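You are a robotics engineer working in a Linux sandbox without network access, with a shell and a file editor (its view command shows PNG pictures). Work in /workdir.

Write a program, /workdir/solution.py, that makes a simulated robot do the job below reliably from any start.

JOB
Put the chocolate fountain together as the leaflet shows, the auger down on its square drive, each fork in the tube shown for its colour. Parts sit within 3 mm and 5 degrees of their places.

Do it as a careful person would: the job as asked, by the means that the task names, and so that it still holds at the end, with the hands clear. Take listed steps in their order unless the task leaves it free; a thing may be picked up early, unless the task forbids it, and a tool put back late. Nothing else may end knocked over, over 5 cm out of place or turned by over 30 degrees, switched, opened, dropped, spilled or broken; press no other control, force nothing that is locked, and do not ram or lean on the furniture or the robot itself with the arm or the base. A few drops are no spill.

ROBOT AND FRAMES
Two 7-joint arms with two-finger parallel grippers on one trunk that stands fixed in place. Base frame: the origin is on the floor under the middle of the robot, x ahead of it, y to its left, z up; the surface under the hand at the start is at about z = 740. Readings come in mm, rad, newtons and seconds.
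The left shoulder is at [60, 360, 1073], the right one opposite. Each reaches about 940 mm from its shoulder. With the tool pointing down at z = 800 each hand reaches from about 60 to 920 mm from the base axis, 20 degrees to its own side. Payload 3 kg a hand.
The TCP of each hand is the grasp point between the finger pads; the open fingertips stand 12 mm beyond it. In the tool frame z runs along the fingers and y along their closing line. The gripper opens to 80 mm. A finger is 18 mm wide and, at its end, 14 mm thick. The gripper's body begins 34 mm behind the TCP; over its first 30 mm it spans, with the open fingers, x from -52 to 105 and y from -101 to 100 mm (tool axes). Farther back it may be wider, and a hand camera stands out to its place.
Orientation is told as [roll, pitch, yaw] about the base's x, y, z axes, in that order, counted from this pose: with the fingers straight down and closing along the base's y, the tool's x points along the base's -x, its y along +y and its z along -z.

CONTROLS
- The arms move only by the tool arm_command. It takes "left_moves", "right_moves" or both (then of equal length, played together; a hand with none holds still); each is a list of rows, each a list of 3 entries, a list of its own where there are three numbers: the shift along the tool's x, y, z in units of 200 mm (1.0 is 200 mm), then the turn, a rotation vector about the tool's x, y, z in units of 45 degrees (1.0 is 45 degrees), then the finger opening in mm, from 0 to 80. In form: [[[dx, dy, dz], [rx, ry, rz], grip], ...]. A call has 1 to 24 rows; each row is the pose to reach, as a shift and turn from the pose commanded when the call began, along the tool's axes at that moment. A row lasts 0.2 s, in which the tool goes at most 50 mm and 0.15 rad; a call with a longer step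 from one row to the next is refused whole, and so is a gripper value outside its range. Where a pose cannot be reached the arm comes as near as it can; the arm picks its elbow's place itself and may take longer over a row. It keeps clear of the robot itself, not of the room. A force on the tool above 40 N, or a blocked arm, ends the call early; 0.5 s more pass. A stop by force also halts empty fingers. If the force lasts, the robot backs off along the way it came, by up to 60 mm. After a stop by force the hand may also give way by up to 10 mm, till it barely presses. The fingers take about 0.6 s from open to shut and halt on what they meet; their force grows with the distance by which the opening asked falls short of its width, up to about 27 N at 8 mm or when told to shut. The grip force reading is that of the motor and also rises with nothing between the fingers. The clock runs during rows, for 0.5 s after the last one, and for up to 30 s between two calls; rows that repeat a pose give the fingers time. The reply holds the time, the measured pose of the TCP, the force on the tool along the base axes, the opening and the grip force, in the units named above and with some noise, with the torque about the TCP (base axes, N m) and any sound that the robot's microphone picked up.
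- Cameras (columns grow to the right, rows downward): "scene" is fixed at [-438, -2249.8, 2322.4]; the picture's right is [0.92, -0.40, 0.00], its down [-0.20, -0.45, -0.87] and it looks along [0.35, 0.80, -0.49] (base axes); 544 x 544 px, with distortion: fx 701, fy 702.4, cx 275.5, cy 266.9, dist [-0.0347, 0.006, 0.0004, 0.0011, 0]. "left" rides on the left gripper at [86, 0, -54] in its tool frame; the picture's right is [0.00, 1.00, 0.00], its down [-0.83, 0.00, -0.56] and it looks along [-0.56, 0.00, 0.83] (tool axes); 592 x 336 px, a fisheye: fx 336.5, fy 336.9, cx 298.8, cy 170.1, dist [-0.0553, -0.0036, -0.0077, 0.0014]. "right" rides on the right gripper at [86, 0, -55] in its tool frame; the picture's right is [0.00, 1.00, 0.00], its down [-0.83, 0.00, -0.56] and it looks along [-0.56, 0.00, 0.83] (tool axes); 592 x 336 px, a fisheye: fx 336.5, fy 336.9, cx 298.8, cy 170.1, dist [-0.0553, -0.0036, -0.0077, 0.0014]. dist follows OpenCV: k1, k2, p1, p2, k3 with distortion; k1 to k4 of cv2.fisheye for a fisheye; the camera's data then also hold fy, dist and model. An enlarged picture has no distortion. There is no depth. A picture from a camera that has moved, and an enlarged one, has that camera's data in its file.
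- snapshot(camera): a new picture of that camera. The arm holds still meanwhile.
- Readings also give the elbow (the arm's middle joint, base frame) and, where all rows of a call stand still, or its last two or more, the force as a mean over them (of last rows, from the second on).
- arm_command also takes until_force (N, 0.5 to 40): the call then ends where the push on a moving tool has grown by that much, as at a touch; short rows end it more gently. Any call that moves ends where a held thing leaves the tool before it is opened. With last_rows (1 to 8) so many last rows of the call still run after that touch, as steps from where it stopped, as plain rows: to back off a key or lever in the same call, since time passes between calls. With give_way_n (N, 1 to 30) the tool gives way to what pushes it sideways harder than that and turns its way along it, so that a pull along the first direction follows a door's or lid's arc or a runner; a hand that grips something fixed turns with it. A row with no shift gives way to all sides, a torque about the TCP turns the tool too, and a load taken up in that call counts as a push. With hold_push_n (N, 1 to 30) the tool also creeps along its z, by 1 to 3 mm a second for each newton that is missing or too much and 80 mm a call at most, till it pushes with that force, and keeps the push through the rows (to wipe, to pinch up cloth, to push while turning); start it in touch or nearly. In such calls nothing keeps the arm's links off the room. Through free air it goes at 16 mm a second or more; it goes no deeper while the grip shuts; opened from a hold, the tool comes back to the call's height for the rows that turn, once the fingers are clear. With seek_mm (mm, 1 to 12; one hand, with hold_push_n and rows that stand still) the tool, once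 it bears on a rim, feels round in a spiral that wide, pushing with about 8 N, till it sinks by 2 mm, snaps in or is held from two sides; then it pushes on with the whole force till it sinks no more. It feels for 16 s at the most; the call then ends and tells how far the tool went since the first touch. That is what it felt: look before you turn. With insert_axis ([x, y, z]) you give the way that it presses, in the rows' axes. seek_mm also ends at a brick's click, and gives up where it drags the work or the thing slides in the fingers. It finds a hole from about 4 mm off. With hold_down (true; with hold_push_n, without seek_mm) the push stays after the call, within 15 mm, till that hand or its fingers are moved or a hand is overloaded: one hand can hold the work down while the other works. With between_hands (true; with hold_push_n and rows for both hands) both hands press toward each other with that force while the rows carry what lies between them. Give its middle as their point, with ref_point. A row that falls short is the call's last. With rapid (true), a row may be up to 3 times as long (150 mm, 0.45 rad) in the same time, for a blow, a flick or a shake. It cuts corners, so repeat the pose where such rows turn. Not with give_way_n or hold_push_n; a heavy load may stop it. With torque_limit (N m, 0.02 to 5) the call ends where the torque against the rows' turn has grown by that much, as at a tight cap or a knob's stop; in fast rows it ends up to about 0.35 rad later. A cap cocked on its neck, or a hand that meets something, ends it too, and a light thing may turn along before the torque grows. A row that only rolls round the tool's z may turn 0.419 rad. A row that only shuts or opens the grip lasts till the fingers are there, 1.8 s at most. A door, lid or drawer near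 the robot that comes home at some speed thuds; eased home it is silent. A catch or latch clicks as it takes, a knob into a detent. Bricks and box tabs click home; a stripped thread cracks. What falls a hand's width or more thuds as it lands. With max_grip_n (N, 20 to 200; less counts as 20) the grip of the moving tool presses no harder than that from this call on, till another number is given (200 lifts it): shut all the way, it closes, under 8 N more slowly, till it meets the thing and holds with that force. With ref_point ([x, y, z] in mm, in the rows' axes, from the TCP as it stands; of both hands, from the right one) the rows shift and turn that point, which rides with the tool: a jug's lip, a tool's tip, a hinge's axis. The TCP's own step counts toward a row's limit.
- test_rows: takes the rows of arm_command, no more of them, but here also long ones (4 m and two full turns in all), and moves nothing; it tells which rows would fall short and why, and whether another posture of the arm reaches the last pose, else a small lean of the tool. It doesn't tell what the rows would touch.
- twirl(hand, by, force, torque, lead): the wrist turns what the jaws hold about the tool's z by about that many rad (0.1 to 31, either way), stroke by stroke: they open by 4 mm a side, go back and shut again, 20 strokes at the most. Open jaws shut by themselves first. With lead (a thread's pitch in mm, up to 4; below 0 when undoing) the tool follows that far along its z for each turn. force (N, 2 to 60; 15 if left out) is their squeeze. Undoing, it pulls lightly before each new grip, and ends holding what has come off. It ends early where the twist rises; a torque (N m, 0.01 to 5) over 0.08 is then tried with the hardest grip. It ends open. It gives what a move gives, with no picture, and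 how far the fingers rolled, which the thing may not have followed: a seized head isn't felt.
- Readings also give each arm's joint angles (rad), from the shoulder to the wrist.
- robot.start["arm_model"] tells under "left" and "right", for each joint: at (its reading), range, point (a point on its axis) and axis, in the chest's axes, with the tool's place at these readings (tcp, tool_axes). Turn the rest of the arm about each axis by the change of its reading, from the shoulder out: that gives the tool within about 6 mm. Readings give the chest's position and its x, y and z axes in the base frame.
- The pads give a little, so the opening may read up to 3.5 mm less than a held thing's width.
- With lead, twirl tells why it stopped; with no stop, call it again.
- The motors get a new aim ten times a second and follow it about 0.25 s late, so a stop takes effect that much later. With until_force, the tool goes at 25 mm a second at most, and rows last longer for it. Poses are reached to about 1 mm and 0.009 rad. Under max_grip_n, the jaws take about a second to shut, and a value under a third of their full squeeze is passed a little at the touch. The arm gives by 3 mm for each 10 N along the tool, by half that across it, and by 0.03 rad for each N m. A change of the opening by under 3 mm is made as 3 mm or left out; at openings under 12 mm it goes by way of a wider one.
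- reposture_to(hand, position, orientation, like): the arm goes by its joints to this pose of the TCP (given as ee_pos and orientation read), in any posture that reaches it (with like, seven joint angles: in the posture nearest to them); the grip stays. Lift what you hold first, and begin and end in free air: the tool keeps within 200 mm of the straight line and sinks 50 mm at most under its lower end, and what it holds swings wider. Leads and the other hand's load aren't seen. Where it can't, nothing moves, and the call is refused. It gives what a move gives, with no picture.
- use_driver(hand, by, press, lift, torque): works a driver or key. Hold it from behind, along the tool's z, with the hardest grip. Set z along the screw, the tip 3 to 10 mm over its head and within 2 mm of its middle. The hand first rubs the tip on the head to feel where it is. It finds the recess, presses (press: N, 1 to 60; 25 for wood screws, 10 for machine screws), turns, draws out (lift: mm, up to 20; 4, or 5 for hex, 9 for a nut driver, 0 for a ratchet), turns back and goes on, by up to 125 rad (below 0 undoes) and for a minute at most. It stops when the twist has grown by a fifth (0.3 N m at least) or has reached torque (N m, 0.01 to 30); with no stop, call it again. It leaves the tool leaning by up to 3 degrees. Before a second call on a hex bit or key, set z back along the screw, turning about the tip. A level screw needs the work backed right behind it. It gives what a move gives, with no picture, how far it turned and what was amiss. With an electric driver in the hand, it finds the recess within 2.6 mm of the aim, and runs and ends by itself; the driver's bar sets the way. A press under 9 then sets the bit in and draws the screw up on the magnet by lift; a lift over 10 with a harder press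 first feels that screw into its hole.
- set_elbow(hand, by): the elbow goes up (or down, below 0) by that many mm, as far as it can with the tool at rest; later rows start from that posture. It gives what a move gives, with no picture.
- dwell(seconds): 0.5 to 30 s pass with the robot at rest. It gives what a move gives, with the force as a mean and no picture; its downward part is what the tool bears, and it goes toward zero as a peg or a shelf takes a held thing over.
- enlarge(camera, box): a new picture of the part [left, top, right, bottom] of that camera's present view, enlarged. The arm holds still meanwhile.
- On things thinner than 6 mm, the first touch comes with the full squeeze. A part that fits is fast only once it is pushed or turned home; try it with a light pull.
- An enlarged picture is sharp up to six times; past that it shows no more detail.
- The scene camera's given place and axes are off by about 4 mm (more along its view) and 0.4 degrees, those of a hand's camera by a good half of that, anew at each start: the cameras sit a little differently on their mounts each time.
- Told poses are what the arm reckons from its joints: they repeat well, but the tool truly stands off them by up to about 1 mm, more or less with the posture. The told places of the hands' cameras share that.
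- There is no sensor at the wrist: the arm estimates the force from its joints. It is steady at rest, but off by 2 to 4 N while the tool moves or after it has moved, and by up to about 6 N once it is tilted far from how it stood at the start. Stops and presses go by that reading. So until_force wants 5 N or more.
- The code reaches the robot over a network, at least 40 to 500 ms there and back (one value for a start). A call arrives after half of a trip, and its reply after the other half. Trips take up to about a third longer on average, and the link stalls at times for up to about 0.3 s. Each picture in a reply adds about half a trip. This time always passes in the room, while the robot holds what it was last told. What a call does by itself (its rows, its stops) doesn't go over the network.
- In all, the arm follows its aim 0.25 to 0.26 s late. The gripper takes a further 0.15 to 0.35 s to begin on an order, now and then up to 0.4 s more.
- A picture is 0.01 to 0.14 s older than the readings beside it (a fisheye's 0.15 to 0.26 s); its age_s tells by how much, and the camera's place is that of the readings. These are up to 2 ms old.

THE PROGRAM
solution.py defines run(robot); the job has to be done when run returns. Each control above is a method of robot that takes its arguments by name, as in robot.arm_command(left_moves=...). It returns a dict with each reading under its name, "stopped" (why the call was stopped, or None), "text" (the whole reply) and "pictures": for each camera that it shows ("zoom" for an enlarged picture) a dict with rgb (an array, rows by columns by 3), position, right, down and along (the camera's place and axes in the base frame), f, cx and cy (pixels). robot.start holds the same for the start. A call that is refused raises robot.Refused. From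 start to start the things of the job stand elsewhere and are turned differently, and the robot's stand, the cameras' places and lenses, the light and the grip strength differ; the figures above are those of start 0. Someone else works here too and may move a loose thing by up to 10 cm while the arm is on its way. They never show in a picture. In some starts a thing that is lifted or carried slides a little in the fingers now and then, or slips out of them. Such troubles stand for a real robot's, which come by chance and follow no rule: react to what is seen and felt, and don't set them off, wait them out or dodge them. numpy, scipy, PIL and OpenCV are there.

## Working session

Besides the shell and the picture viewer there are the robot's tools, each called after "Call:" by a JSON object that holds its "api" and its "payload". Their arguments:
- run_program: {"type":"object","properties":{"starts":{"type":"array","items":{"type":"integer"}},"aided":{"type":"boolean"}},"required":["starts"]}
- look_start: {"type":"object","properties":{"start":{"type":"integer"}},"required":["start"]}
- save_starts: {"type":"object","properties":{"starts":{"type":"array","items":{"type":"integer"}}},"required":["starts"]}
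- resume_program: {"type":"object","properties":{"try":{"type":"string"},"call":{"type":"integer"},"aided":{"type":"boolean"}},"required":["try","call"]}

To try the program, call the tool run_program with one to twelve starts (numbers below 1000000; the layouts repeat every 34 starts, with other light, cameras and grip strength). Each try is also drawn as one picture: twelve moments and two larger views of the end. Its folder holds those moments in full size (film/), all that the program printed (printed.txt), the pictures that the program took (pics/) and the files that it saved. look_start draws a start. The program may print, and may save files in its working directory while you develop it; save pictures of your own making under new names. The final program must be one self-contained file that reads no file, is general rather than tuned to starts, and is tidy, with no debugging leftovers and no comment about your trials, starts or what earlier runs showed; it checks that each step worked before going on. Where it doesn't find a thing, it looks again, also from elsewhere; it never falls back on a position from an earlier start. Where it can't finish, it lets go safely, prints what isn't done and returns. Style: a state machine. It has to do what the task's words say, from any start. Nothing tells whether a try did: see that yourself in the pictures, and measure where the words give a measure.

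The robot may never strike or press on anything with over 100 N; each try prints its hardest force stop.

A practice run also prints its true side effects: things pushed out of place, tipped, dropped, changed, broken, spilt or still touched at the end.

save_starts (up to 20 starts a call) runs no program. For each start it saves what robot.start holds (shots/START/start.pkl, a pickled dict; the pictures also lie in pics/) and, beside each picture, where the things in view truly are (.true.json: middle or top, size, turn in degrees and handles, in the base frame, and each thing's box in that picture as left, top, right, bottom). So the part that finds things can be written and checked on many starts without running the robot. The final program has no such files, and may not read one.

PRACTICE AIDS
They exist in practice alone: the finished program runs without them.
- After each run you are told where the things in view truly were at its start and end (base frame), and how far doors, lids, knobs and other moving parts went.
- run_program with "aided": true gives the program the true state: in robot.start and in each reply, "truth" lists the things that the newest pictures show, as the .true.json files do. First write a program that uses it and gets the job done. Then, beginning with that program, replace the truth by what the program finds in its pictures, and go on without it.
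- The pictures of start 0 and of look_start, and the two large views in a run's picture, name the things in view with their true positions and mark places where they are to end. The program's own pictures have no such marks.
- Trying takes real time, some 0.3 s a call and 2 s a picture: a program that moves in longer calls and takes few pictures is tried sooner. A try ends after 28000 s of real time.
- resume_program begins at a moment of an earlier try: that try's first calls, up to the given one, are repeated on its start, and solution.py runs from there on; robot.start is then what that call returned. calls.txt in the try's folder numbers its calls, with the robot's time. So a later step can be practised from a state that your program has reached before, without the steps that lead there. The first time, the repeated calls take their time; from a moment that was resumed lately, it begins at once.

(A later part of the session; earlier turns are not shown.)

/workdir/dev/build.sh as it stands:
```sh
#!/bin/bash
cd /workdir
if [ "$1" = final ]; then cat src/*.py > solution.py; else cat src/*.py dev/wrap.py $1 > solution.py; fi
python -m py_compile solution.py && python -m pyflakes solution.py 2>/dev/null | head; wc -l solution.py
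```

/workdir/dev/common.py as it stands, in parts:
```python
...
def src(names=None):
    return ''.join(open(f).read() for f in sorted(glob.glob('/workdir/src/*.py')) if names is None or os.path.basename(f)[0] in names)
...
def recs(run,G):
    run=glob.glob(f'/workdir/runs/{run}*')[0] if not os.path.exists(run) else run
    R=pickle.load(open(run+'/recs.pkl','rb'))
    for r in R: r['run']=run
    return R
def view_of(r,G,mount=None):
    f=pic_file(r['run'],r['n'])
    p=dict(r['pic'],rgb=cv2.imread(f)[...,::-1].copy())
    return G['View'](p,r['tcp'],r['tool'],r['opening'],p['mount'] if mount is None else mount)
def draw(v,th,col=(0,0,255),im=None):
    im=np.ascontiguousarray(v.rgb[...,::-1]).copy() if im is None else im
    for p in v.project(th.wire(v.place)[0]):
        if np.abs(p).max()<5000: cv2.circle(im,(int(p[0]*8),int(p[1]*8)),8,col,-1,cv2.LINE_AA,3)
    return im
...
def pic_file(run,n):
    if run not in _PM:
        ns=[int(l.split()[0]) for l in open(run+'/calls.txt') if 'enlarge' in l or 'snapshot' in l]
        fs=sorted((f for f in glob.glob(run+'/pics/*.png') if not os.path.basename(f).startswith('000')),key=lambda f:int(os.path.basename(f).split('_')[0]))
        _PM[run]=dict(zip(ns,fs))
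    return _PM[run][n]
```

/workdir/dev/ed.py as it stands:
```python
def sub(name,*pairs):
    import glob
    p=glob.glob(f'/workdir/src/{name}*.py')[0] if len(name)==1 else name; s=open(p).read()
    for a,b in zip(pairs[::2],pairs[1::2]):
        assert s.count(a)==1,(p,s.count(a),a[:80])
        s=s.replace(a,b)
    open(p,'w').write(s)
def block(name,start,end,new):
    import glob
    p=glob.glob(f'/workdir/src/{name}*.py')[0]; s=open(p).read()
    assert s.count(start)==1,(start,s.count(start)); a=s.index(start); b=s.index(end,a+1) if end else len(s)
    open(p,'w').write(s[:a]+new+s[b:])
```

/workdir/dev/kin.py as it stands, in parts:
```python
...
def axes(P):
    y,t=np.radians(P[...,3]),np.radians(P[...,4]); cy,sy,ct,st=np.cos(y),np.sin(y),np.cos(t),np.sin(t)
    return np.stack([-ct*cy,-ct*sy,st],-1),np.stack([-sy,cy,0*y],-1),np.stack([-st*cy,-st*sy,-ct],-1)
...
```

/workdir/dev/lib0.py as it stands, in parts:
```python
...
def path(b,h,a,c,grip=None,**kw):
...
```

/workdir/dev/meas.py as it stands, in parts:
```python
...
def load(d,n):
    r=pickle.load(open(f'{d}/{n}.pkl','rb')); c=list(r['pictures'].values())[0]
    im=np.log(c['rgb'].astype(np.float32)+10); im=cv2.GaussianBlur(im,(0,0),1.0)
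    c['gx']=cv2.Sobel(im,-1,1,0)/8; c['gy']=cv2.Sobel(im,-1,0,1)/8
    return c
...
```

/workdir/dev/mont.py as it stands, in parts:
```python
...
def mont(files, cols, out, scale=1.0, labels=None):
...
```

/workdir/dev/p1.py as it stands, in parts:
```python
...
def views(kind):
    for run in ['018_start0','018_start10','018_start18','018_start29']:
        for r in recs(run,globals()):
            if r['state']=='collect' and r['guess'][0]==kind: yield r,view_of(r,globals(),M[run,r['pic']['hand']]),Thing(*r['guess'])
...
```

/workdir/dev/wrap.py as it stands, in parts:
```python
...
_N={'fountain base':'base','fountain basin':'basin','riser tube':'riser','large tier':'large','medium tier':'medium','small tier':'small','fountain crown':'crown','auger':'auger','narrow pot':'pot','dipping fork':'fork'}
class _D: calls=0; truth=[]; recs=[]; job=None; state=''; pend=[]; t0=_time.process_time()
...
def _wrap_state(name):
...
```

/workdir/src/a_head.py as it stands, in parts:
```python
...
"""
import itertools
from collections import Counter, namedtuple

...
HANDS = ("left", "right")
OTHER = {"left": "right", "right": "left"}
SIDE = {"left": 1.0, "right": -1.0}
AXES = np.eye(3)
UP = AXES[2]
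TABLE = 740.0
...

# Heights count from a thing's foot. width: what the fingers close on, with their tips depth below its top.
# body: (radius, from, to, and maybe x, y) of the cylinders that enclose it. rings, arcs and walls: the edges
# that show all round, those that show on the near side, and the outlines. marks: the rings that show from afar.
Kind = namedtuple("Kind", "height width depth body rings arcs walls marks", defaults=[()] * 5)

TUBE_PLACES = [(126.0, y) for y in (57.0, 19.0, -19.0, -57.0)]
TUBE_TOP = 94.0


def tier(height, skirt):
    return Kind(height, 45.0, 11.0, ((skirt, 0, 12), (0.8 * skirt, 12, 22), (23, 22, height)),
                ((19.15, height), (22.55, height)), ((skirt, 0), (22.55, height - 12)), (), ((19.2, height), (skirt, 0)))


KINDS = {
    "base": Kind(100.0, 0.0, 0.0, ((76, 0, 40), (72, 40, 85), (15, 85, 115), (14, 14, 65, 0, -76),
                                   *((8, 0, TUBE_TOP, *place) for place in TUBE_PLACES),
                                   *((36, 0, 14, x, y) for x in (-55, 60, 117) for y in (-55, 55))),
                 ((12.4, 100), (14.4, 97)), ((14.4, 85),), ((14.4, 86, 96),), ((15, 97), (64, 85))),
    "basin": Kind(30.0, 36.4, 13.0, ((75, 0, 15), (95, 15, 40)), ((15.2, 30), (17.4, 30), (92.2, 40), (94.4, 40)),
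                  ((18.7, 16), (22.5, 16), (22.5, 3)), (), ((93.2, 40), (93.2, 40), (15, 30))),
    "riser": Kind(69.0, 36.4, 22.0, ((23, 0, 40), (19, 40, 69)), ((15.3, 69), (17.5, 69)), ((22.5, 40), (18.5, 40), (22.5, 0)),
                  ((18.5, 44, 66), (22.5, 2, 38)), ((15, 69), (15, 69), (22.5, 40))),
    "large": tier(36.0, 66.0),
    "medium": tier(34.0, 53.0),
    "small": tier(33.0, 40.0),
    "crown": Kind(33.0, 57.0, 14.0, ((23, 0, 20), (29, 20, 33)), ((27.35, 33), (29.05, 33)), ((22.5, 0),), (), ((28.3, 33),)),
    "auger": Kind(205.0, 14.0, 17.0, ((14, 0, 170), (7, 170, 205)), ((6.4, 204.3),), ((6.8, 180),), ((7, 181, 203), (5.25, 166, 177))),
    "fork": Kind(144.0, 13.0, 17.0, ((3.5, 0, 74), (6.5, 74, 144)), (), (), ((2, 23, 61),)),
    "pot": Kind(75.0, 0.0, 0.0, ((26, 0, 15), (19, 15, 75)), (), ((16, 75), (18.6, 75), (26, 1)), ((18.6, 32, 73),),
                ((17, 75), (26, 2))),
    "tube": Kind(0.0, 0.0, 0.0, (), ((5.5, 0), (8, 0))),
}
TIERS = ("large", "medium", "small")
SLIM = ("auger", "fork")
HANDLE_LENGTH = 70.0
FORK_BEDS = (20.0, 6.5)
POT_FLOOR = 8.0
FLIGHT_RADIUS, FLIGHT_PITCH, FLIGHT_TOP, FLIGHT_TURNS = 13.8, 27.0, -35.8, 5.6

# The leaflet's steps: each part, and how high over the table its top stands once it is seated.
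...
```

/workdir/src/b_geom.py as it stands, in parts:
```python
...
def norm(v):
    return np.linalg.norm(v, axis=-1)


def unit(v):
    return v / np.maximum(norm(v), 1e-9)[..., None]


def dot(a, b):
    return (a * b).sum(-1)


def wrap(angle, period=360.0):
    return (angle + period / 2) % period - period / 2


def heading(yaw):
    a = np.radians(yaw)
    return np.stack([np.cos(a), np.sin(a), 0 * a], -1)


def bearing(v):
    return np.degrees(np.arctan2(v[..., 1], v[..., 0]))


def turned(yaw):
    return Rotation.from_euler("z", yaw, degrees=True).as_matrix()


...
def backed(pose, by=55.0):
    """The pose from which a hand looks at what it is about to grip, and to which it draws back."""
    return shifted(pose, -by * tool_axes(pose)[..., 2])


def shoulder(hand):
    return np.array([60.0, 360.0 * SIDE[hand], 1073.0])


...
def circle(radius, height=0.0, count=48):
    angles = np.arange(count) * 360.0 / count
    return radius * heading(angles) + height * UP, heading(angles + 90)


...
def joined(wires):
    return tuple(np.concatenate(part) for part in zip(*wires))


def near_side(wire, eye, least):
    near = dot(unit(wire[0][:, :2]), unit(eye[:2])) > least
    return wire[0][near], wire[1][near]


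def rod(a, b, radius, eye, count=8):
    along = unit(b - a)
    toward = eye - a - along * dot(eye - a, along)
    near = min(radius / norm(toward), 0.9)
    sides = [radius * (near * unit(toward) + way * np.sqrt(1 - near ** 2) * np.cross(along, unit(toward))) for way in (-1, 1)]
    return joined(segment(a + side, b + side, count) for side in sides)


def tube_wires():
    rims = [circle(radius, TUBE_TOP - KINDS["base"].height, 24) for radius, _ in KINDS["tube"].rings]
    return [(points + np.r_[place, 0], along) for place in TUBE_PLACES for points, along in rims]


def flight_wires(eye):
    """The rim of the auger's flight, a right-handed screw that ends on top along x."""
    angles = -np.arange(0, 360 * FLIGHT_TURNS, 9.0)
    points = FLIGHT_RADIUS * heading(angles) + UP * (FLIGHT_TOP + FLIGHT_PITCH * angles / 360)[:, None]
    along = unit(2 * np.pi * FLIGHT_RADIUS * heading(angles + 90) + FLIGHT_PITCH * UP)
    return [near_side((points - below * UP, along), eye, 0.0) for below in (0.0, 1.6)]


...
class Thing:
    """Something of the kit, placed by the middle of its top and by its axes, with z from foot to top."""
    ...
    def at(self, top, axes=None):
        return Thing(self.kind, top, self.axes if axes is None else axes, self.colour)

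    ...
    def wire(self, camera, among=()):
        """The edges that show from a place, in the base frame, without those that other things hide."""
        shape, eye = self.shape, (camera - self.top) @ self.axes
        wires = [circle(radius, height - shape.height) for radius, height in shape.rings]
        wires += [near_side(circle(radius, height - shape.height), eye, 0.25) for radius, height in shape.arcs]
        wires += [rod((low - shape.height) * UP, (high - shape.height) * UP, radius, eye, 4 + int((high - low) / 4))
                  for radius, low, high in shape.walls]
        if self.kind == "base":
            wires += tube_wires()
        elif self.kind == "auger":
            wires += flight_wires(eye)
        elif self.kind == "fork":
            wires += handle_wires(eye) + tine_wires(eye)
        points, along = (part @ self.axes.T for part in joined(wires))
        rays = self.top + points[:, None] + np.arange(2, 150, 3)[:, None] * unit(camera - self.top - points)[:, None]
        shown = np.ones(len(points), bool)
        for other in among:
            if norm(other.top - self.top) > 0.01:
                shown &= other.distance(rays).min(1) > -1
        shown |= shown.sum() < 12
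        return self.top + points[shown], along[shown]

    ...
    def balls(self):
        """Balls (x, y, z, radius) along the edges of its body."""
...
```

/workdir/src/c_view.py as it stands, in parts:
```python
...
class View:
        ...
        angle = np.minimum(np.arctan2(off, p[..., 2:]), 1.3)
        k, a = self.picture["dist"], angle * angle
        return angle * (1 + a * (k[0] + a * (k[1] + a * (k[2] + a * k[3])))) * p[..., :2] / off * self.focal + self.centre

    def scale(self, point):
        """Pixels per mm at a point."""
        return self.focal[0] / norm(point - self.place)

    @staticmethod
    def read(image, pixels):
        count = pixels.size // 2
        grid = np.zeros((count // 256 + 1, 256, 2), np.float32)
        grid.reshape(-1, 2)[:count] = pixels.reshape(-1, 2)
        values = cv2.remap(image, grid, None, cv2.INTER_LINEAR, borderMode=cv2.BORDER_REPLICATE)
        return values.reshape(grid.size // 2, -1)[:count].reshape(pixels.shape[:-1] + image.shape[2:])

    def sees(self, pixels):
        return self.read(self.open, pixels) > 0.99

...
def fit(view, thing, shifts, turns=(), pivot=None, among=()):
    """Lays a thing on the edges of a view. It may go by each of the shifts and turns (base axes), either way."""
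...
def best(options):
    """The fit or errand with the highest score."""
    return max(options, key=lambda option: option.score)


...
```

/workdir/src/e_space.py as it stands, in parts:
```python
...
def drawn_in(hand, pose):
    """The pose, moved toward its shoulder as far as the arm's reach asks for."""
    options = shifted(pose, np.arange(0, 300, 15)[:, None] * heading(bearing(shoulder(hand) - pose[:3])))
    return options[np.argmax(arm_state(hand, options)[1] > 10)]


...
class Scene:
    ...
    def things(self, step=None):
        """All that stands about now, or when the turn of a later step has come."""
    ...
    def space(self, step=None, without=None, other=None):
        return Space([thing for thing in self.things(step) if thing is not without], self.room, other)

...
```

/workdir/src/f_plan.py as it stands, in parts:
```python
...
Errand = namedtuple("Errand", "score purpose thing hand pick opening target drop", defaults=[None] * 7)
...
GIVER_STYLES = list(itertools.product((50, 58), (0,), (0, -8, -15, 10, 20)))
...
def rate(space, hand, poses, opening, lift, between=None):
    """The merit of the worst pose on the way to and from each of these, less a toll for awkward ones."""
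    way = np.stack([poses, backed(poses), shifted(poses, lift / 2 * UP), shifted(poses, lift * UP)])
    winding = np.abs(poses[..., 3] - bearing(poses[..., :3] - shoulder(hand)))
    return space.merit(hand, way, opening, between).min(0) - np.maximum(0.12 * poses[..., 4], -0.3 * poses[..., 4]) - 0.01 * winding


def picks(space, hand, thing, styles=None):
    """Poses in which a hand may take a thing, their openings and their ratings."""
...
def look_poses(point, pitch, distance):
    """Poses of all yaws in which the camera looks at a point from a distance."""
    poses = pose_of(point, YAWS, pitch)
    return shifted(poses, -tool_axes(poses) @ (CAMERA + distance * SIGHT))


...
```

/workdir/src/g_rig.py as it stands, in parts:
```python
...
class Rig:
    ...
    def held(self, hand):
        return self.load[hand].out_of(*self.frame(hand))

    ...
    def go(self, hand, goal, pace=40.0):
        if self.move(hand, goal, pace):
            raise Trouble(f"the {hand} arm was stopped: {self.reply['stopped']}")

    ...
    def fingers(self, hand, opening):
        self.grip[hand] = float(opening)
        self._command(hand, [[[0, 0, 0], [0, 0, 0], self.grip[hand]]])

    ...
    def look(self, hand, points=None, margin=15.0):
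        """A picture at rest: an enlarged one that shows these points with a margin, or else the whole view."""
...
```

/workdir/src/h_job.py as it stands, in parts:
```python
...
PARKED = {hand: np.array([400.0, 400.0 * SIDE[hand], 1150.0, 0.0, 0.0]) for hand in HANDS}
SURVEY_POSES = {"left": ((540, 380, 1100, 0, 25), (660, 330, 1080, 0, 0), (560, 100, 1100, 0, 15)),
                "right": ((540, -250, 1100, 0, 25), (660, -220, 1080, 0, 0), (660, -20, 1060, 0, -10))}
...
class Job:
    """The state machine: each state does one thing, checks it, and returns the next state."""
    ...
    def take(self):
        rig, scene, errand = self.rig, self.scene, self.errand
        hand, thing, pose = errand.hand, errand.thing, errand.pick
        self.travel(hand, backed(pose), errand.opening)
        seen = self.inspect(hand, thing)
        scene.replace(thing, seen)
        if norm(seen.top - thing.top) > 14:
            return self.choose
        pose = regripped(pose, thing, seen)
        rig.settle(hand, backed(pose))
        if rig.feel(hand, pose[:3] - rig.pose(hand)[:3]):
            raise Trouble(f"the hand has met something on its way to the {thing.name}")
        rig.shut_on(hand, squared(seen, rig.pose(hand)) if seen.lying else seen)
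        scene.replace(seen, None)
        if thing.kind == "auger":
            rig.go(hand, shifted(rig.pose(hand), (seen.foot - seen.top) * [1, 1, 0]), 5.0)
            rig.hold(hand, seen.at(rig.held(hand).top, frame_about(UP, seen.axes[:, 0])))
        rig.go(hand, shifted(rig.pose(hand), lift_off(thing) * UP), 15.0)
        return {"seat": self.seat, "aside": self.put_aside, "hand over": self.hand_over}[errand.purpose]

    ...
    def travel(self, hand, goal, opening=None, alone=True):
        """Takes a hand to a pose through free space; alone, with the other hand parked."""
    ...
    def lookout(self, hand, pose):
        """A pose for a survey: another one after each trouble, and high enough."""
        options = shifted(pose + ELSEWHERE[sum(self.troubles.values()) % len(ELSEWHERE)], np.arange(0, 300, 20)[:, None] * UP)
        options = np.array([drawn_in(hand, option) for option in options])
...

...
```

```bash
cd /workdir; cat dev/p1.py; cat dev/mont.py; python - <<'E'
import sys; sys.path.insert(0,'dev')
from common import *
exec(src('abc'))
R=recs('022_start10',globals())
for r in R:
    if r['n'] in (605,): 
        for t in r['pic']['truth']: print(t)
E
ls runs/021_start0/pics | tail -20
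```

```text
from common import *
exec(src('abcd'))
np.set_printoptions(suppress=True,precision=1,linewidth=200)
M=pickle.load(open('v/mounts.pkl','rb'))
def views(kind):
    for run in ['018_start0','018_start10','018_start18','018_start29']:
        for r in recs(run,globals()):
            if r['state']=='collect' and r['guess'][0]==kind: yield r,view_of(r,globals(),M[run,r['pic']['hand']]),Thing(*r['guess'])
def rz(v,th,rs,zs):
    E=v.edges(0.12*v.scale(th.top)); eye=bearing(v.place-th.top); out=[]
    for A in (eye+np.arange(-75,76,5.),eye+180+np.arange(-75,76,5.)):
        P=th.foot+rs[None,:,None,None]*heading(A)+zs[:,None,None,None]*UP
        px=v.project(P); n=unit(v.project(P+0.1*heading(A+90))-px)[...,::-1]*[1,-1]
        out.append(dot(v.read(E,px),np.stack([n[...,0]**2-n[...,1]**2,2*n[...,0]*n[...,1]],-1)).mean(-1))
    return np.array(out)
if __name__=='__main__':
    ims=[]
    for a in sys.argv[1:]:
        kind,r0,r1,z0,z1=a.split(','); r0,r1,z0,z1=map(float,(r0,r1,z0,z1)); st=max(r1-r0,(z1-z0))/220
        rs,zs=np.arange(r0,r1,st),np.arange(z1,z0,-st); acc=[]
        for r,v,th in views(kind):
            f=fit(v,th,AXES*[16,16,0.3]); t=min(truth(r['pic']['truth']).get(kind,[np.zeros(4)]),key=lambda t:norm(t[:2]-th.top[:2]))
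            print(kind,r['run'][-2:],r['n'],round(f.score,2),f.thing.top[:2]-t[:2],end=' | ')
            if f.score>0.35: acc.append(rz(v,f.thing,rs,zs))
        print(); A=np.mean(acc,0)
        for k in (0,1):
            im=cv2.applyColorMap(np.clip(A[k]*330,0,255).astype(np.uint8),cv2.COLORMAP_INFERNO); im=cv2.resize(im,None,fx=2,fy=2); im=cv2.copyMakeBorder(im,0,450-im.shape[0],0,450-im.shape[1],0)
            K=KINDS[kind]; P=lambda r,z:(int((r-r0)/st*2+.5),int((z1-z)/st*2+.5))
            for r,z in K.rings+K.arcs: cv2.circle(im,P(r,z),4,(0,255,0),1)
            g=5 if st<0.25 else 10
            for r in np.arange(np.ceil(r0/g)*g,r1,g): cv2.putText(im,'|%d'%r,(P(r,0)[0],12),0,.35,(255,255,255))
            for z in np.arange(np.ceil(z0/g)*g,z1,g): cv2.putText(im,'_%d'%z,(0,P(0,z)[1]),0,.35,(255,255,255))
            ims.append(im)
    mont(ims,4,'v/a.png',1.)
import sys, cv2, numpy as np
def mont(files, cols, out, scale=1.0, labels=None):
    ims=[cv2.imread(f) if isinstance(f,str) else f for f in files]
    ims=[cv2.resize(i,None,fx=scale,fy=scale,interpolation=cv2.INTER_AREA if scale<1 else cv2.INTER_CUBIC) for i in ims]
    h=max(i.shape[0] for i in ims); w=max(i.shape[1] for i in ims)
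    rows=(len(ims)+cols-1)//cols
    M=np.zeros((rows*h,cols*w,3),np.uint8)
    for k,i in enumerate(ims):
        r,c=divmod(k,cols)
        M[r*h:r*h+i.shape[0],c*w:c*w+i.shape[1]]=i
        if labels: cv2.putText(M,str(labels[k]),(c*w+4,r*h+16),0,0.55,(0,255,255),2)
    cv2.imwrite(out,M)
if __name__=='__main__':
    mont(sys.argv[4:],int(sys.argv[2]),sys.argv[1],float(sys.argv[3]),[f.split('/')[-1][:14] for f in sys.argv[4:]])
{'name': 'fountain base', 'centre': [549.0, -13.0, 797.0], 'size': [230.0, 166.0, 115.0], 'yaw': -169.0, 'tilt': 0, 'foot_top_z': [740.0, 855.0]}
{'name': 'fountain basin', 'centre': [582.0, -7.0, 845.0], 'size': [188.0, 188.0, 40.0], 'yaw': 173.0, 'tilt': 0, 'foot_top_z': [825.0, 865.0]}
{'name': 'riser tube', 'centre': [583.0, -8.0, 987.0], 'size': [45.0, 45.0, 69.0], 'yaw': -125.0, 'tilt': 0, 'foot_top_z': [953.0, 1022.0]}
{'name': 'large tier', 'centre': [582.0, -8.0, 879.0], 'size': [132.0, 132.0, 36.0], 'yaw': 176.0, 'tilt': 0, 'foot_top_z': [861.0, 897.0]}
{'name': 'riser tube', 'centre': [582.0, -8.0, 876.0], 'size': [45.0, 45.0, 69.0], 'yaw': 162.0, 'tilt': 0, 'foot_top_z': [841.0, 910.0]}
{'name': 'medium tier', 'centre': [583.0, -8.0, 936.0], 'size': [106.0, 106.0, 34.0], 'yaw': 126.0, 'tilt': 0, 'foot_top_z': [919.0, 953.0]}
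{'name': 'riser tube', 'centre': [582.0, -8.0, 931.0], 'size': [45.0, 45.0, 69.0], 'yaw': -173.0, 'tilt': 0, 'foot_top_z': [897.0, 966.0]}
{'name': 'small tier', 'centre': [583.0, -8.0, 993.0], 'size': [80.0, 80.0, 33.0], 'yaw': -22.0, 'tilt': 0, 'foot_top_z': [976.0, 1009.0]}
{'name': 'fountain crown', 'centre': [583.0, -9.0, 1025.0], 'size': [58.0, 58.0, 33.0], 'yaw': 57.0, 'tilt': 0, 'foot_top_z': [1009.0, 1042.0]}
{'name': 'auger', 'centre': [581.0, -7.0, 941.0], 'size': [28.0, 28.0, 205.0], 'yaw': -167.0, 'tilt': 0, 'foot_top_z': [839.0, 1044.0]}
{'name': 'dipping fork', 'centre': [447.0, 26.0, 954.0], 'size': [13.0, 13.0, 144.0], 'yaw': -80.0, 'tilt': 1, 'foot_top_z': [882.0, 1027.0]}
{'name': 'dipping fork', 'centre': [683.0, -175.0, 760.0], 'size': [13.0, 13.0, 144.0], 'yaw': -103.0, 'tilt': 90, 'foot_top_z': [754.0, 767.0]}
{'name': 'dipping fork', 'centre': [659.0, -280.0, 760.0], 'size': [13.0, 13.0, 144.0], 'yaw': -103.0, 'tilt': 90, 'foot_top_z': [754.0, 767.0]}
{'name': 'dipping fork', 'centre': [467.0, -88.0, 832.0], 'size': [13.0, 13.0, 144.0], 'yaw': -80.0, 'tilt': 0, 'foot_top_z': [760.0, 904.0]}
{'name': 'door slab', 'centre': [531.0, -495.0, 774.0], 'size': [28.0, 7.0, 56.0], 'yaw': -90.0, 'tilt': 0, 'foot_top_z': [746.0, 802.0]}
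{'name': 'side wall', 'centre': [573.0, -495.0, 776.0], 'size': [81.0, 7.0, 61.0], 'yaw': -90.0, 'tilt': 0, 'foot_top_z': [746.0, 807.0]}
454_left.json
454_left.png
460_right.json
460_right.png
464_right.json
464_right.png
467_right.json
467_right.png
478_left.json
478_left.png
481_left.json
481_left.png
484_left.json
484_left.png
490_right.json
490_right.png
493_right.json
493_right.png
497_right.json
497_right.png
```

```bash
cd /workdir; cat > dev/x4.py <<'E'
_MOST=30
_V=[]; _rng=np.random.default_rng(int(_time.time()))
def _keep(tag,v): _V.append(dict(tag=tag,n=v.picture['n'],pic={k:x for k,x in v.picture.items() if k!='rgb'},tcp=v.tcp,tool=v.tool,opening=v.opening,known=[(t.kind,t.top,t.axes,t.colour) for t in _D.job.scene.things()])); pickle.dump(_V,open('views.pkl','wb'))
_todo=['riser','crown','large','fork','small','medium','auger','riser','fork','basin']
def choose(self):
    sc=self.scene
    while _todo:
        k=_todo.pop(0); th=next((t for t in sc.loose if t.kind==k),None)
        if th is None: continue
        o=[]
        for h in HANDS:
            p,op,r=picks(sc.space(),h,th,GIVER_STYLES); s,w=np.unravel_index(r.argmax(),r.shape); o.append(Errand(r.max(),'aside',th,h,p[s,w],op[w],th,p[s,w]))
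        self.errand=best(o)
        if self.errand.score>5: return self.take
def put_aside(self):
    rig,e=self.rig,self.errand; h=e.hand; o=OTHER[h]; s=SIDE[h]; k=e.thing.kind; p0=rig.pose(h)
    if SHOW and k!='fork':
        rel=e.pick[4]
        self.travel(h,np.array([500,40*s,1230,90*s,rel]))
        th=rig.held(h); P=look_poses((th.top+th.foot)/2,-55,330); P=P[np.abs(P[:,3]-90*s).argmin()]
        self.travel(o,P,80,alone=False)
        for extra in (0,55):
            rig.go(h,np.array([500,40*s,1230-extra*0.3,90*s,rel+extra])); th=rig.held(h)
            v=rig.look(o,th.balls()[:,:3],25); v.picture['held']=(th.kind,th.top,th.axes); _keep('show '+k,v)
        self.travel(o,PARKED[o],alone=False)
    f=_rng.uniform(0,0.6); xy=p0[:2]+f*(sc_base(self)-p0[:2]); 
    goal=np.r_[xy,TABLE+_rng.uniform(130,300)+(170 if k=='auger' else 0),wrap(p0[3]),e.pick[4]+_rng.uniform(-1,1)*TWIST]
    self.travel(h,drawn_in(h,goal)); at=rig.held(h); rig.load[h]=None; rig.fingers(h,80); rig.robot.dwell(seconds=2)
    print('DROP',k,at.top,at.up)
    for hand in HANDS:
        for pose in SURVEY_POSES[hand]:
            self.travel(hand,self.lookout(hand,pose)); v=rig.look(hand); v.picture['drop']=(at.kind,at.top,at.axes,at.colour); _keep('survey '+k,v)
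    T={(t['name'],tuple(t['centre'])):t for r in _V[-6:] for t in r['pic']['truth'] if _N.get(t['name'])==k}
    c=[t for t in T.values() if all(norm((x.top+x.foot)/2-t['centre'])>14 for x in self.scene.loose if x.kind==k) and all(norm(np.array(t['centre'])-y)>5 for y in _seen)]
    for t in c[:1]:
        print('LANDED',t); _seen.append(np.array(t['centre'])); pt=np.array(t['centre'],float)
        for hand in HANDS:
            P=np.concatenate([look_poses(pt,p,300) for p in (20,0)]); P=P[rate(self.scene.space(),hand,P,80.0,0.0)>10]
            for pose in P[[len(P)//4,3*len(P)//4]] if len(P)>8 else []:
                self.travel(hand,pose); _keep('close '+k,rig.look(hand,pt[None],70+KINDS[k].height/2))
            if len(P)>8: break
    return self.choose
_seen=[]
def sc_base(j): return j.scene.base.top[:2]
def recover(self):
    for h in HANDS: self.rig.load[h]=None; self.rig.fingers(h,80); self.rig.go(h,backed(self.rig.pose(h),30),20.)
    return self.choose if self.calibrated else self.survey
Job.choose=choose; Job.put_aside=put_aside; Job.recover=recover
for _n in('choose','put_aside','recover'): _wrap_state(_n)
SHOW=True; TWIST=10
E
dev/build.sh dev/x4.py
```

```text
1674 solution.py
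```

Call:
{"api": "run_program", "payload": {"starts": [10], "aided": true}}

```text
start 10: the program ran to its end; ended at 931 s after 523 calls; force stops 0; side effects: fountain tube on the floor; fountain tube was dropped, not set down; fountain tier small was dropped, not set down; fountain tier large was dropped, not set down; fountain tube was dropped, not set down; fountain tier medium was dropped, not set down; picture: runs/023_start10/film.png
truly, at the start (base frame, mm): fountain base middle [549.0, -13.0, 797.0], turned -169.0 degrees; fountain basin middle [484.0, 238.0, 760.0], turned -176.0 degrees; riser tube middle [828.0, -325.0, 774.0], turned -161.0 degrees; large tier middle [508.0, 455.0, 758.0], turned -143.0 degrees; riser tube middle [524.0, -236.0, 774.0], turned 146.0 degrees; medium tier middle [701.0, 444.0, 757.0], turned 142.0 degrees; riser tube middle [659.0, -374.0, 774.0], turned -137.0 degrees; small tier middle [723.0, 210.0, 756.0], turned -34.0 degrees; fountain crown middle [767.0, -77.0, 756.0], turned -116.0 degrees; auger middle [732.0, 316.0, 850.0], turned -105.0 degrees; dipping fork middle [667.0, -245.0, 760.0], turned -103.0 degrees; dipping fork middle [683.0, -175.0, 760.0], turned -103.0 degrees; dipping fork middle [659.0, -280.0, 760.0], turned -103.0 degrees; dipping fork middle [675.0, -210.0, 760.0], turned -103.0 degrees; fork rest middle [659.0, -225.0, 749.0], turned -103.0 degrees; narrow pot middle [732.0, 316.0, 777.0], turned -105.0 degrees
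truly, at the end (base frame, mm): fountain base middle [549.0, -13.0, 797.0], turned -169.0 degrees; fountain basin middle [483.0, 236.0, 760.0], turned -173.0 degrees; riser tube middle [810.0, -87.0, 763.0], turned 178.0 degrees; large tier middle [534.0, 382.0, 778.0], turned -149.0 degrees; medium tier middle [383.0, 91.0, 757.0], turned 69.0 degrees; riser tube middle [659.0, -374.0, 774.0], turned -137.0 degrees; small tier middle [672.0, 135.0, 756.0], turned 107.0 degrees; fountain crown middle [496.0, -64.0, 770.0], turned 118.0 degrees; auger middle [589.0, 172.0, 757.0], turned -177.0 degrees; dipping fork middle [667.0, -245.0, 760.0], turned -103.0 degrees; dipping fork middle [684.0, -143.0, 746.0], turned 10.0 degrees; dipping fork middle [659.0, -280.0, 760.0], turned -103.0 degrees; dipping fork middle [675.0, -210.0, 760.0], turned -103.0 degrees; narrow pot middle [732.0, 316.0, 777.0], turned -105.0 degrees
END progress 0 troubles {0: 5} calls 520 cpu 25 t 930.4
```

```bash
cd /workdir; grep -v "fit#\|go#" runs/023_start10/log.txt | cut -c1-200 | tail -62; cat > dev/v1.py <<'E'
from common import *
exec(src('abc'))
def vload(run):
    run=glob.glob(f'/workdir/runs/{run}*')[0]; V=pickle.load(open(run+'/views.pkl','rb'))
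    for r in V: r['run']=run
    return V
if __name__=='__main__':
    V=[r for r in vload(sys.argv[1]) if r['tag'].startswith(sys.argv[2])]
    mont([cv2.imread(pic_file(r['run'],r['n']))[::-1,::-1].copy() for r in V],int(sys.argv[3]),'v/a.png',float(sys.argv[4]),[f"{r['n']} {r['tag']}" for r in V])
E
python dev/v1.py 023 show 4 0.62
```

```text
[0 t0] survey
    (array([579.5,  -9.5]), -168) basin[484 235] large[506 452] crown[764 -80] riser[ 521 -239] riser[ 824 -326] riser[ 656 -377] small[722 206] medium[700 440] red[ 596 -230] yellow[ 612 -161] green[
[24 t34] read_leaflet
forks, from the base's +y to its -y: blue, green, yellow, red
[28 t48] calibrate
   mounts {'left': [3.58, 0.05, -1.83, -0.11, -0.17, -0.0], 'right': [2.07, 2.12, -3.81, 0.0, -0.15, 0.07]} [581.4  -7.  840. ] -168.92401048295136 left 584.0 far 1017.9999999999955
[69 t129] take aside riser right 18 pick[ 521.  -239.   801.1   22.5   17. ] drop[ 521.  -239.   801.1   22.5   17. ]
[83 t155] put_aside
   SOUND 107 ['heard: thud, thud']
DROP riser [ 534.2 -199.  1015.9] [0.1 0.  1. ]
LANDED {'name': 'riser tube', 'centre': [98.0, -354.0, 34.0], 'size': [45.0, 45.0, 69.0], 'yaw': 20.0, 'tilt': 180, 'foot_top_z': [0.0, 69.0]}
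[133 t239] take aside crown right 25 pick[764.  -80.  771.   22.5   0. ] drop[764.  -80.  771.   22.5   0. ]
[146 t259] put_aside
put_aside: it found no way there; nothing moved
[151 t277] recover
   SOUND 154 ['heard: thud']
[155 t283] take aside large tier left 24 pick[506.  452.5 778.4 -15.   10. ] drop[506.  452.5 778.4 -15.   10. ]
[168 t307] put_aside
   SOUND 192 ['heard: thud']
DROP large [523.1 356.7 993.7] [-0.  0.  1.]
LANDED {'name': 'large tier', 'centre': [536.0, 380.0, 778.0], 'size': [132.0, 132.0, 36.0], 'yaw': -146.0, 'tilt': 19, 'foot_top_z': [732.0, 825.0]}
[227 t406] take aside red fork right 18 pick[ 644.2 -242.4  767.9  165.4   10. ] drop[ 644.2 -242.4  767.9  165.4   10. ]
[235 t422] take aside small tier left 25 pick[722.  206.5 774.  -52.5   0. ] drop[722.  206.5 774.  -52.5   0. ]
[251 t453] put_aside
put_aside: it found no way there; nothing moved
[271 t494] recover
   SOUND 272 ['heard: thud, thud']
[275 t500] take aside medium tier left 25 pick[699.5 440.5 775.  -15.    0. ] drop[699.5 440.5 775.  -15.    0. ]
[288 t525] put_aside
put_aside: it found no way there; nothing moved
[309 t565] recover
   SOUND 310 ['heard: thud']
[313 t571] take aside auger left 19 pick[731.  311.5 950.4  -7.5 -20. ] drop[731.  311.5 950.4  -7.5 -20. ]
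[325 t593] put_aside
DROP auger [ 647.9  137.  1053.7] [-0.  0.  1.]
LANDED {'name': 'auger', 'centre': [589.0, 172.0, 757.0], 'size': [28.0, 28.0, 205.0], 'yaw': -177.0, 'tilt': 88, 'foot_top_z': [736.0, 778.0]}
[385 t699] take aside riser right 23 pick[ 824. -326.  799.    0.    0.] drop[ 824. -326.  799.    0.    0.]
[397 t721] put_aside
   SOUND 423 ['heard: thud']
DROP riser [ 681.5 -134.8  934.2] [0.1 0.  1. ]
LANDED {'name': 'riser tube', 'centre': [810.0, -87.0, 763.0], 'size': [45.0, 45.0, 69.0], 'yaw': 178.0, 'tilt': 90, 'foot_top_z': [731.0, 794.0]}
[452 t816] take aside yellow fork right 21 pick[ 660.4 -173.5  766.5  166.     0. ] drop[ 660.4 -173.5  766.5  166.     0. ]
[464 t838] put_aside
   SOUND 467 ['heard: thud']
DROP fork [ 603.  -140.6  864.5] [-1.   0.2 -0. ]
LANDED {'name': 'dipping fork', 'centre': [667.0, -245.0, 760.0], 'size': [13.0, 13.0, 144.0], 'yaw': -103.0, 'tilt': 90, 'foot_top_z': [754.0, 767.0]}
[502 t902] take aside basin right 22 pick[483.5 235.  769.   52.5   0. ] drop[483.5 235.  769.   52.5   0. ]
   STOP 515 stopped in row 5 (right hand): the held thing left the tool; the comma [[485.0, 236.5, 798.8]]
take: the right arm was stopped: stopped in row 5 (right hand): the held thing left the tool; the commanded pose is now the measured one
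[515 t924] recover
recover: the basin has slipped out of the fingers
[516 t924] recover
```

View /workdir/v/a.png

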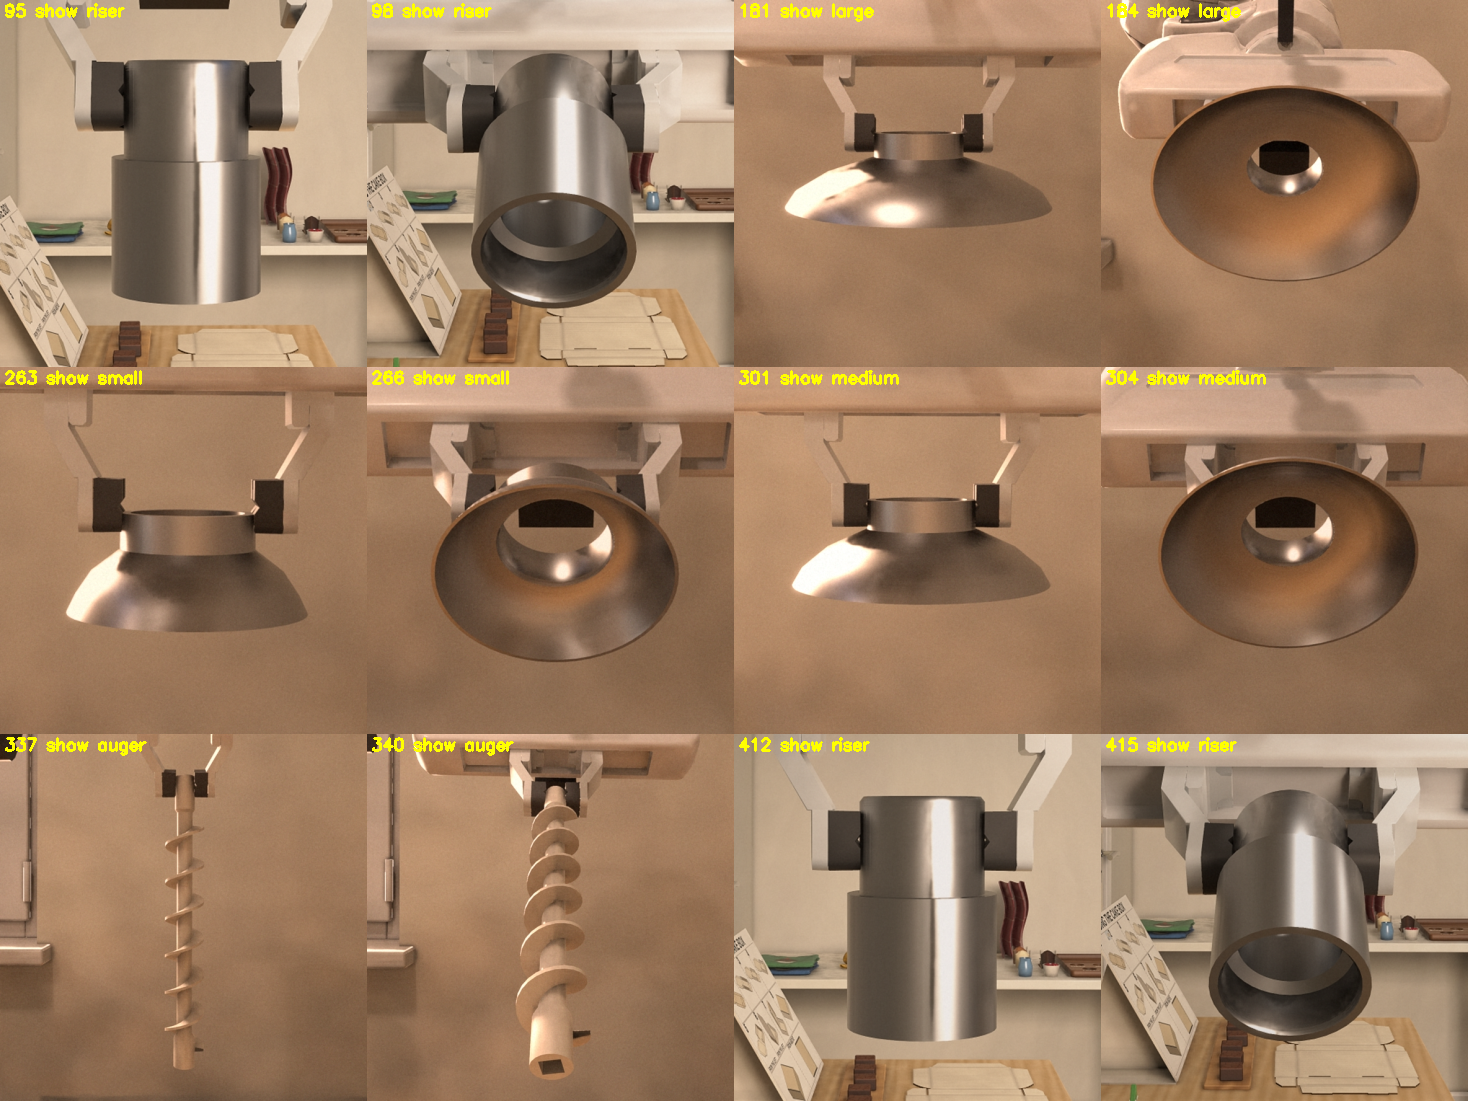

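```bash
cd /workdir; cp -r src src_v1; cd dev; python - <<'E'
from ed import *
block('a','# Heights count from','TIERS = (','''# Heights count from a thing's foot. width: what the fingers close on, with their tips depth below its top.
# body: (radius, from, to, and maybe x, y) of the cylinders that enclose it. section: (radius, height) along
# its surface, up the outside. marks: the rings that show from afar.
Kind = namedtuple("Kind", "height width depth body section marks", defaults=[()] * 3)

TUBE_PLACES = [(126.0, y) for y in (57.0, 19.0, -19.0, -57.0)]
TUBE_TOP = 94.0


def tier(height, skirt):
    shares = np.linspace(1, 0, 6)
    dome = np.stack([22.55 + (skirt - 22.55) * shares, (height - 12) * (1 - shares ** 1.7)], -1)
    inside = (dome * [0.85, 0.9])[:0:-1]
    return Kind(height, 45.0, 11.0, ((skirt, 0, 12), (0.8 * skirt, 12, 22), (23, 22, height)),
                ((19.15, height - 1), *inside, *dome, (22.55, height), (19.15, height), (19.15, height - 1)),
                ((19.2, height), (skirt, 0)))


KINDS = {
    "base": Kind(100.0, 0.0, 0.0, ((76, 0, 40), (72, 40, 85), (15, 85, 115), (14, 14, 65, 0, -76),
                                   *((8, 0, TUBE_TOP, *place) for place in TUBE_PLACES),
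                                   *((36, 0, 14, x, y) for x in (-55, 60, 117) for y in (-55, 55))),
                 ((0, 85), (14.4, 85), (14.4, 97), (12.4, 100), (0, 100)), ((15, 97), (64, 85))),
    "basin": Kind(30.0, 36.4, 13.0, ((75, 0, 15), (95, 15, 40)),
                  ((15.2, 0), (62, 0), (74, 6), (86, 20), (94.4, 40), (92.2, 40), (83, 22), (72, 9), (60, 3), (22.5, 3),
                   (22.5, 16), (18.7, 16), (18.5, 26), (17.4, 30), (15.2, 30), (15.2, 1)), ((93.2, 40), (93.2, 40), (15, 30))),
    "riser": Kind(69.0, 36.4, 22.0, ((23, 0, 40), (19, 40, 69)),
                  ((19.2, 14), (19.2, 0), (22.5, 0), (22.5, 40), (18.5, 40), (18.5, 66), (17.5, 69), (15.3, 69), (15.3, 14)),
                  ((15, 69), (15, 69), (22.5, 40))),
    "large": tier(36.0, 66.0),
    "medium": tier(34.0, 53.0),
    "small": tier(33.0, 40.0),
    "crown": Kind(33.0, 57.0, 14.0, ((23, 0, 20), (29, 20, 33)),
                  ((19.2, 14), (19.2, 0), (22.5, 0), (22.5, 18), (29.05, 33), (27.35, 33), (19.2, 16)), ((28.3, 33),)),
    "auger": Kind(205.0, 14.0, 17.0, ((14, 0, 170), (7, 170, 205)),
                  ((0, 0), (8, 0), (8, 22), (5.25, 22), (5.25, 180), (7, 180), (7, 203), (6.4, 204.5), (0, 204.5))),
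    "fork": Kind(144.0, 13.0, 17.0, ((3.5, 0, 74), (6.5, 74, 144)), ((2, 23), (2, 61))),
    "pot": Kind(75.0, 0.0, 0.0, ((26, 0, 15), (19, 15, 75)), (), ((17, 75), (26, 2))),
    "tube": Kind(0.0, 0.0, 0.0, (), ((8, -3), (8, 0), (5.5, 0), (5.5, -3))),
}
''')
sub('a','import itertools\n','import functools\nimport itertools\n')
block('b','def near_side','def rod(','''@functools.cache
def solid(kind):
    """A kind's section as a picture: columns run outward and rows upward, four to the mm."""
    section = np.array(KINDS[kind].section) * 4
    return cv2.fillPoly(np.zeros((840, 400), np.float32), [section.round().astype(np.int32) + [0, 4]], 1.0)


def turned_wire(kind, eye):
    """The creases and the outline of a kind's section, as far as it doesn't hide them itself."""
    section, height = np.array(KINDS[kind].section, float), KINDS[kind].height
    steps, eye = np.diff(section, axis=0), eye + height * UP
    sharp = dot(unit(steps[1:]), unit(steps[:-1])) < 0.85
    wires = [circle(*corner) for corner in section[1:-1][sharp]]
    for start, step in zip(section, steps):
        count = 1 + int(norm(step) / 3.5)
        r, z = (start + (np.arange(count)[:, None] + 0.5) / count * step).T
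        grazing = (r + step[0] / (step[1] or 1e-9) * (eye[2] - z)) / (norm(eye[:2]) + 1e-9)
        r, z, aside = r[np.abs(grazing) < 1], z[np.abs(grazing) < 1], np.degrees(np.arccos(grazing[np.abs(grazing) < 1]))
        for out in (heading(bearing(eye) - aside), heading(bearing(eye) + aside)):
            points = r[:, None] * out + z[:, None] * UP
            wires.append((points, unit(np.cross(step[1] * out - step[0] * UP, eye - points))))
    points, along = joined(wires)
    rays = points[:, None] + np.arange(1.5, 140, 1.0)[:, None] * unit(eye - points)[:, None]
    inside = cv2.erode(solid(kind), np.ones((5, 5)))
    hidden = sampled(inside, 4 * np.stack([norm(rays[..., :2]), rays[..., 2] + 1], -1)).max(1) > 0.5
    return points[~hidden] - height * UP, along[~hidden]


''')
sub('b','''    rims = [circle(radius, TUBE_TOP - KINDS["base"].height, 24) for radius, _ in KINDS["tube"].rings]''','''    rims = [circle(radius, TUBE_TOP - KINDS["base"].height, 24) for radius, _ in KINDS["tube"].section[1:-1]]''',
'''    return [near_side((points - below * UP, along), eye, 0.0) for below in (0.0, 1.6)]''','''    near = points[:, :2] @ eye[:2] > 0
    return [(points[near] - below * UP, along[near]) for below in (0.0, 1.6)]''',
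'''        shape, eye = self.shape, (camera - self.top) @ self.axes
        wires = [circle(radius, height - shape.height) for radius, height in shape.rings]
        wires += [near_side(circle(radius, height - shape.height), eye, 0.25) for radius, height in shape.arcs]
        wires += [rod((low - shape.height) * UP, (high - shape.height) * UP, radius, eye, 4 + int((high - low) / 4))
                  for radius, low, high in shape.walls]
''','''        eye = (camera - self.top) @ self.axes
        wires = [turned_wire(self.kind, eye)]
''',
'''def shoulder(hand):''','''def sampled(image, pixels):
    """A picture's values at places given as column and row."""
    count = pixels.size // 2
    grid = np.zeros((count // 2048 + 1, 2048, 2), np.float32)
    grid.reshape(-1, 2)[:count] = pixels.reshape(-1, 2)
    values = cv2.remap(image, grid, None, cv2.INTER_LINEAR, borderMode=cv2.BORDER_REPLICATE)
    return values.reshape(grid.size // 2, -1)[:count].reshape(pixels.shape[:-1] + image.shape[2:])


def shoulder(hand):''',
'''    return cv2.fillPoly(np.zeros((840, 400), np.float32), [section.round().astype(np.int32) + [0, 4]], 1.0)''','''    filled = cv2.fillPoly(np.zeros((840, 400), np.float32), [section.round().astype(np.int32) + [0, 4]], 1.0)
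    return cv2.erode(filled, np.ones((5, 5)))''',
'''    inside = cv2.erode(solid(kind), np.ones((5, 5)))
    hidden = sampled(inside,''','''    hidden = sampled(solid(kind),''')
block('c','    @staticmethod\n    def read','    def sees','')
import re,glob
for f in glob.glob('/workdir/src/[cd]*.py'):
    s=open(f).read(); s=re.sub(r'\b(view|self|View)\.read\(','sampled(',s); open(f,'w').write(s)
E
cd ..; cat > dev/v2.py <<'E'
from v1 import *
import v1
exec(src('abc'))
np.set_printoptions(suppress=True,precision=1,linewidth=200)
ims=[]
for r in vload('023'):
    if r['tag'].startswith('show') and r['n']<400:
        v=view_of(r,globals()); th=Thing(*r['pic']['held'])
        f=best(fit(v,th.at(th.top,th.axes@turned(a)),AXES*5,list(AXES*3)+[20*th.up]*(th.kind=='auger')) for a in (range(0,360,30) if th.kind=='auger' else [0]))
        print(r['n'],th.kind,round(f.score,2),f.thing.top-th.top); ims.append(draw(v,f.thing)[::-1,::-1].copy())
for r in recs('022_start10',globals()):
    if r['n'] in(79,113): v=view_of(r,globals()); ims.append(draw(v,Thing(*r['found']))[::-1,::-1].copy())
mont(ims,4,'v/a.png',0.75)
E
python dev/v2.py
```

```text
95 riser 0.64 [0.  2.9 1. ]
98 riser 0.61 [0.  1.7 1.3]
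181 large 0.59 [ 0.2 -1.5 -0.3]
184 large 0.69 [ 0.1 -1.2 -0.4]
263 small 0.55 [-0.8 -1.4 -5.9]
266 small 0.65 [ 0.  -3.4 -4.4]
301 medium 0.63 [ 0.5 -4.6 -0.1]
304 medium 0.66 [ 0.6 -2.   0.1]
337 auger 0.36 [0.3 6.6 1.4]
340 auger 0.46 [0.9 2.1 1.5]
```

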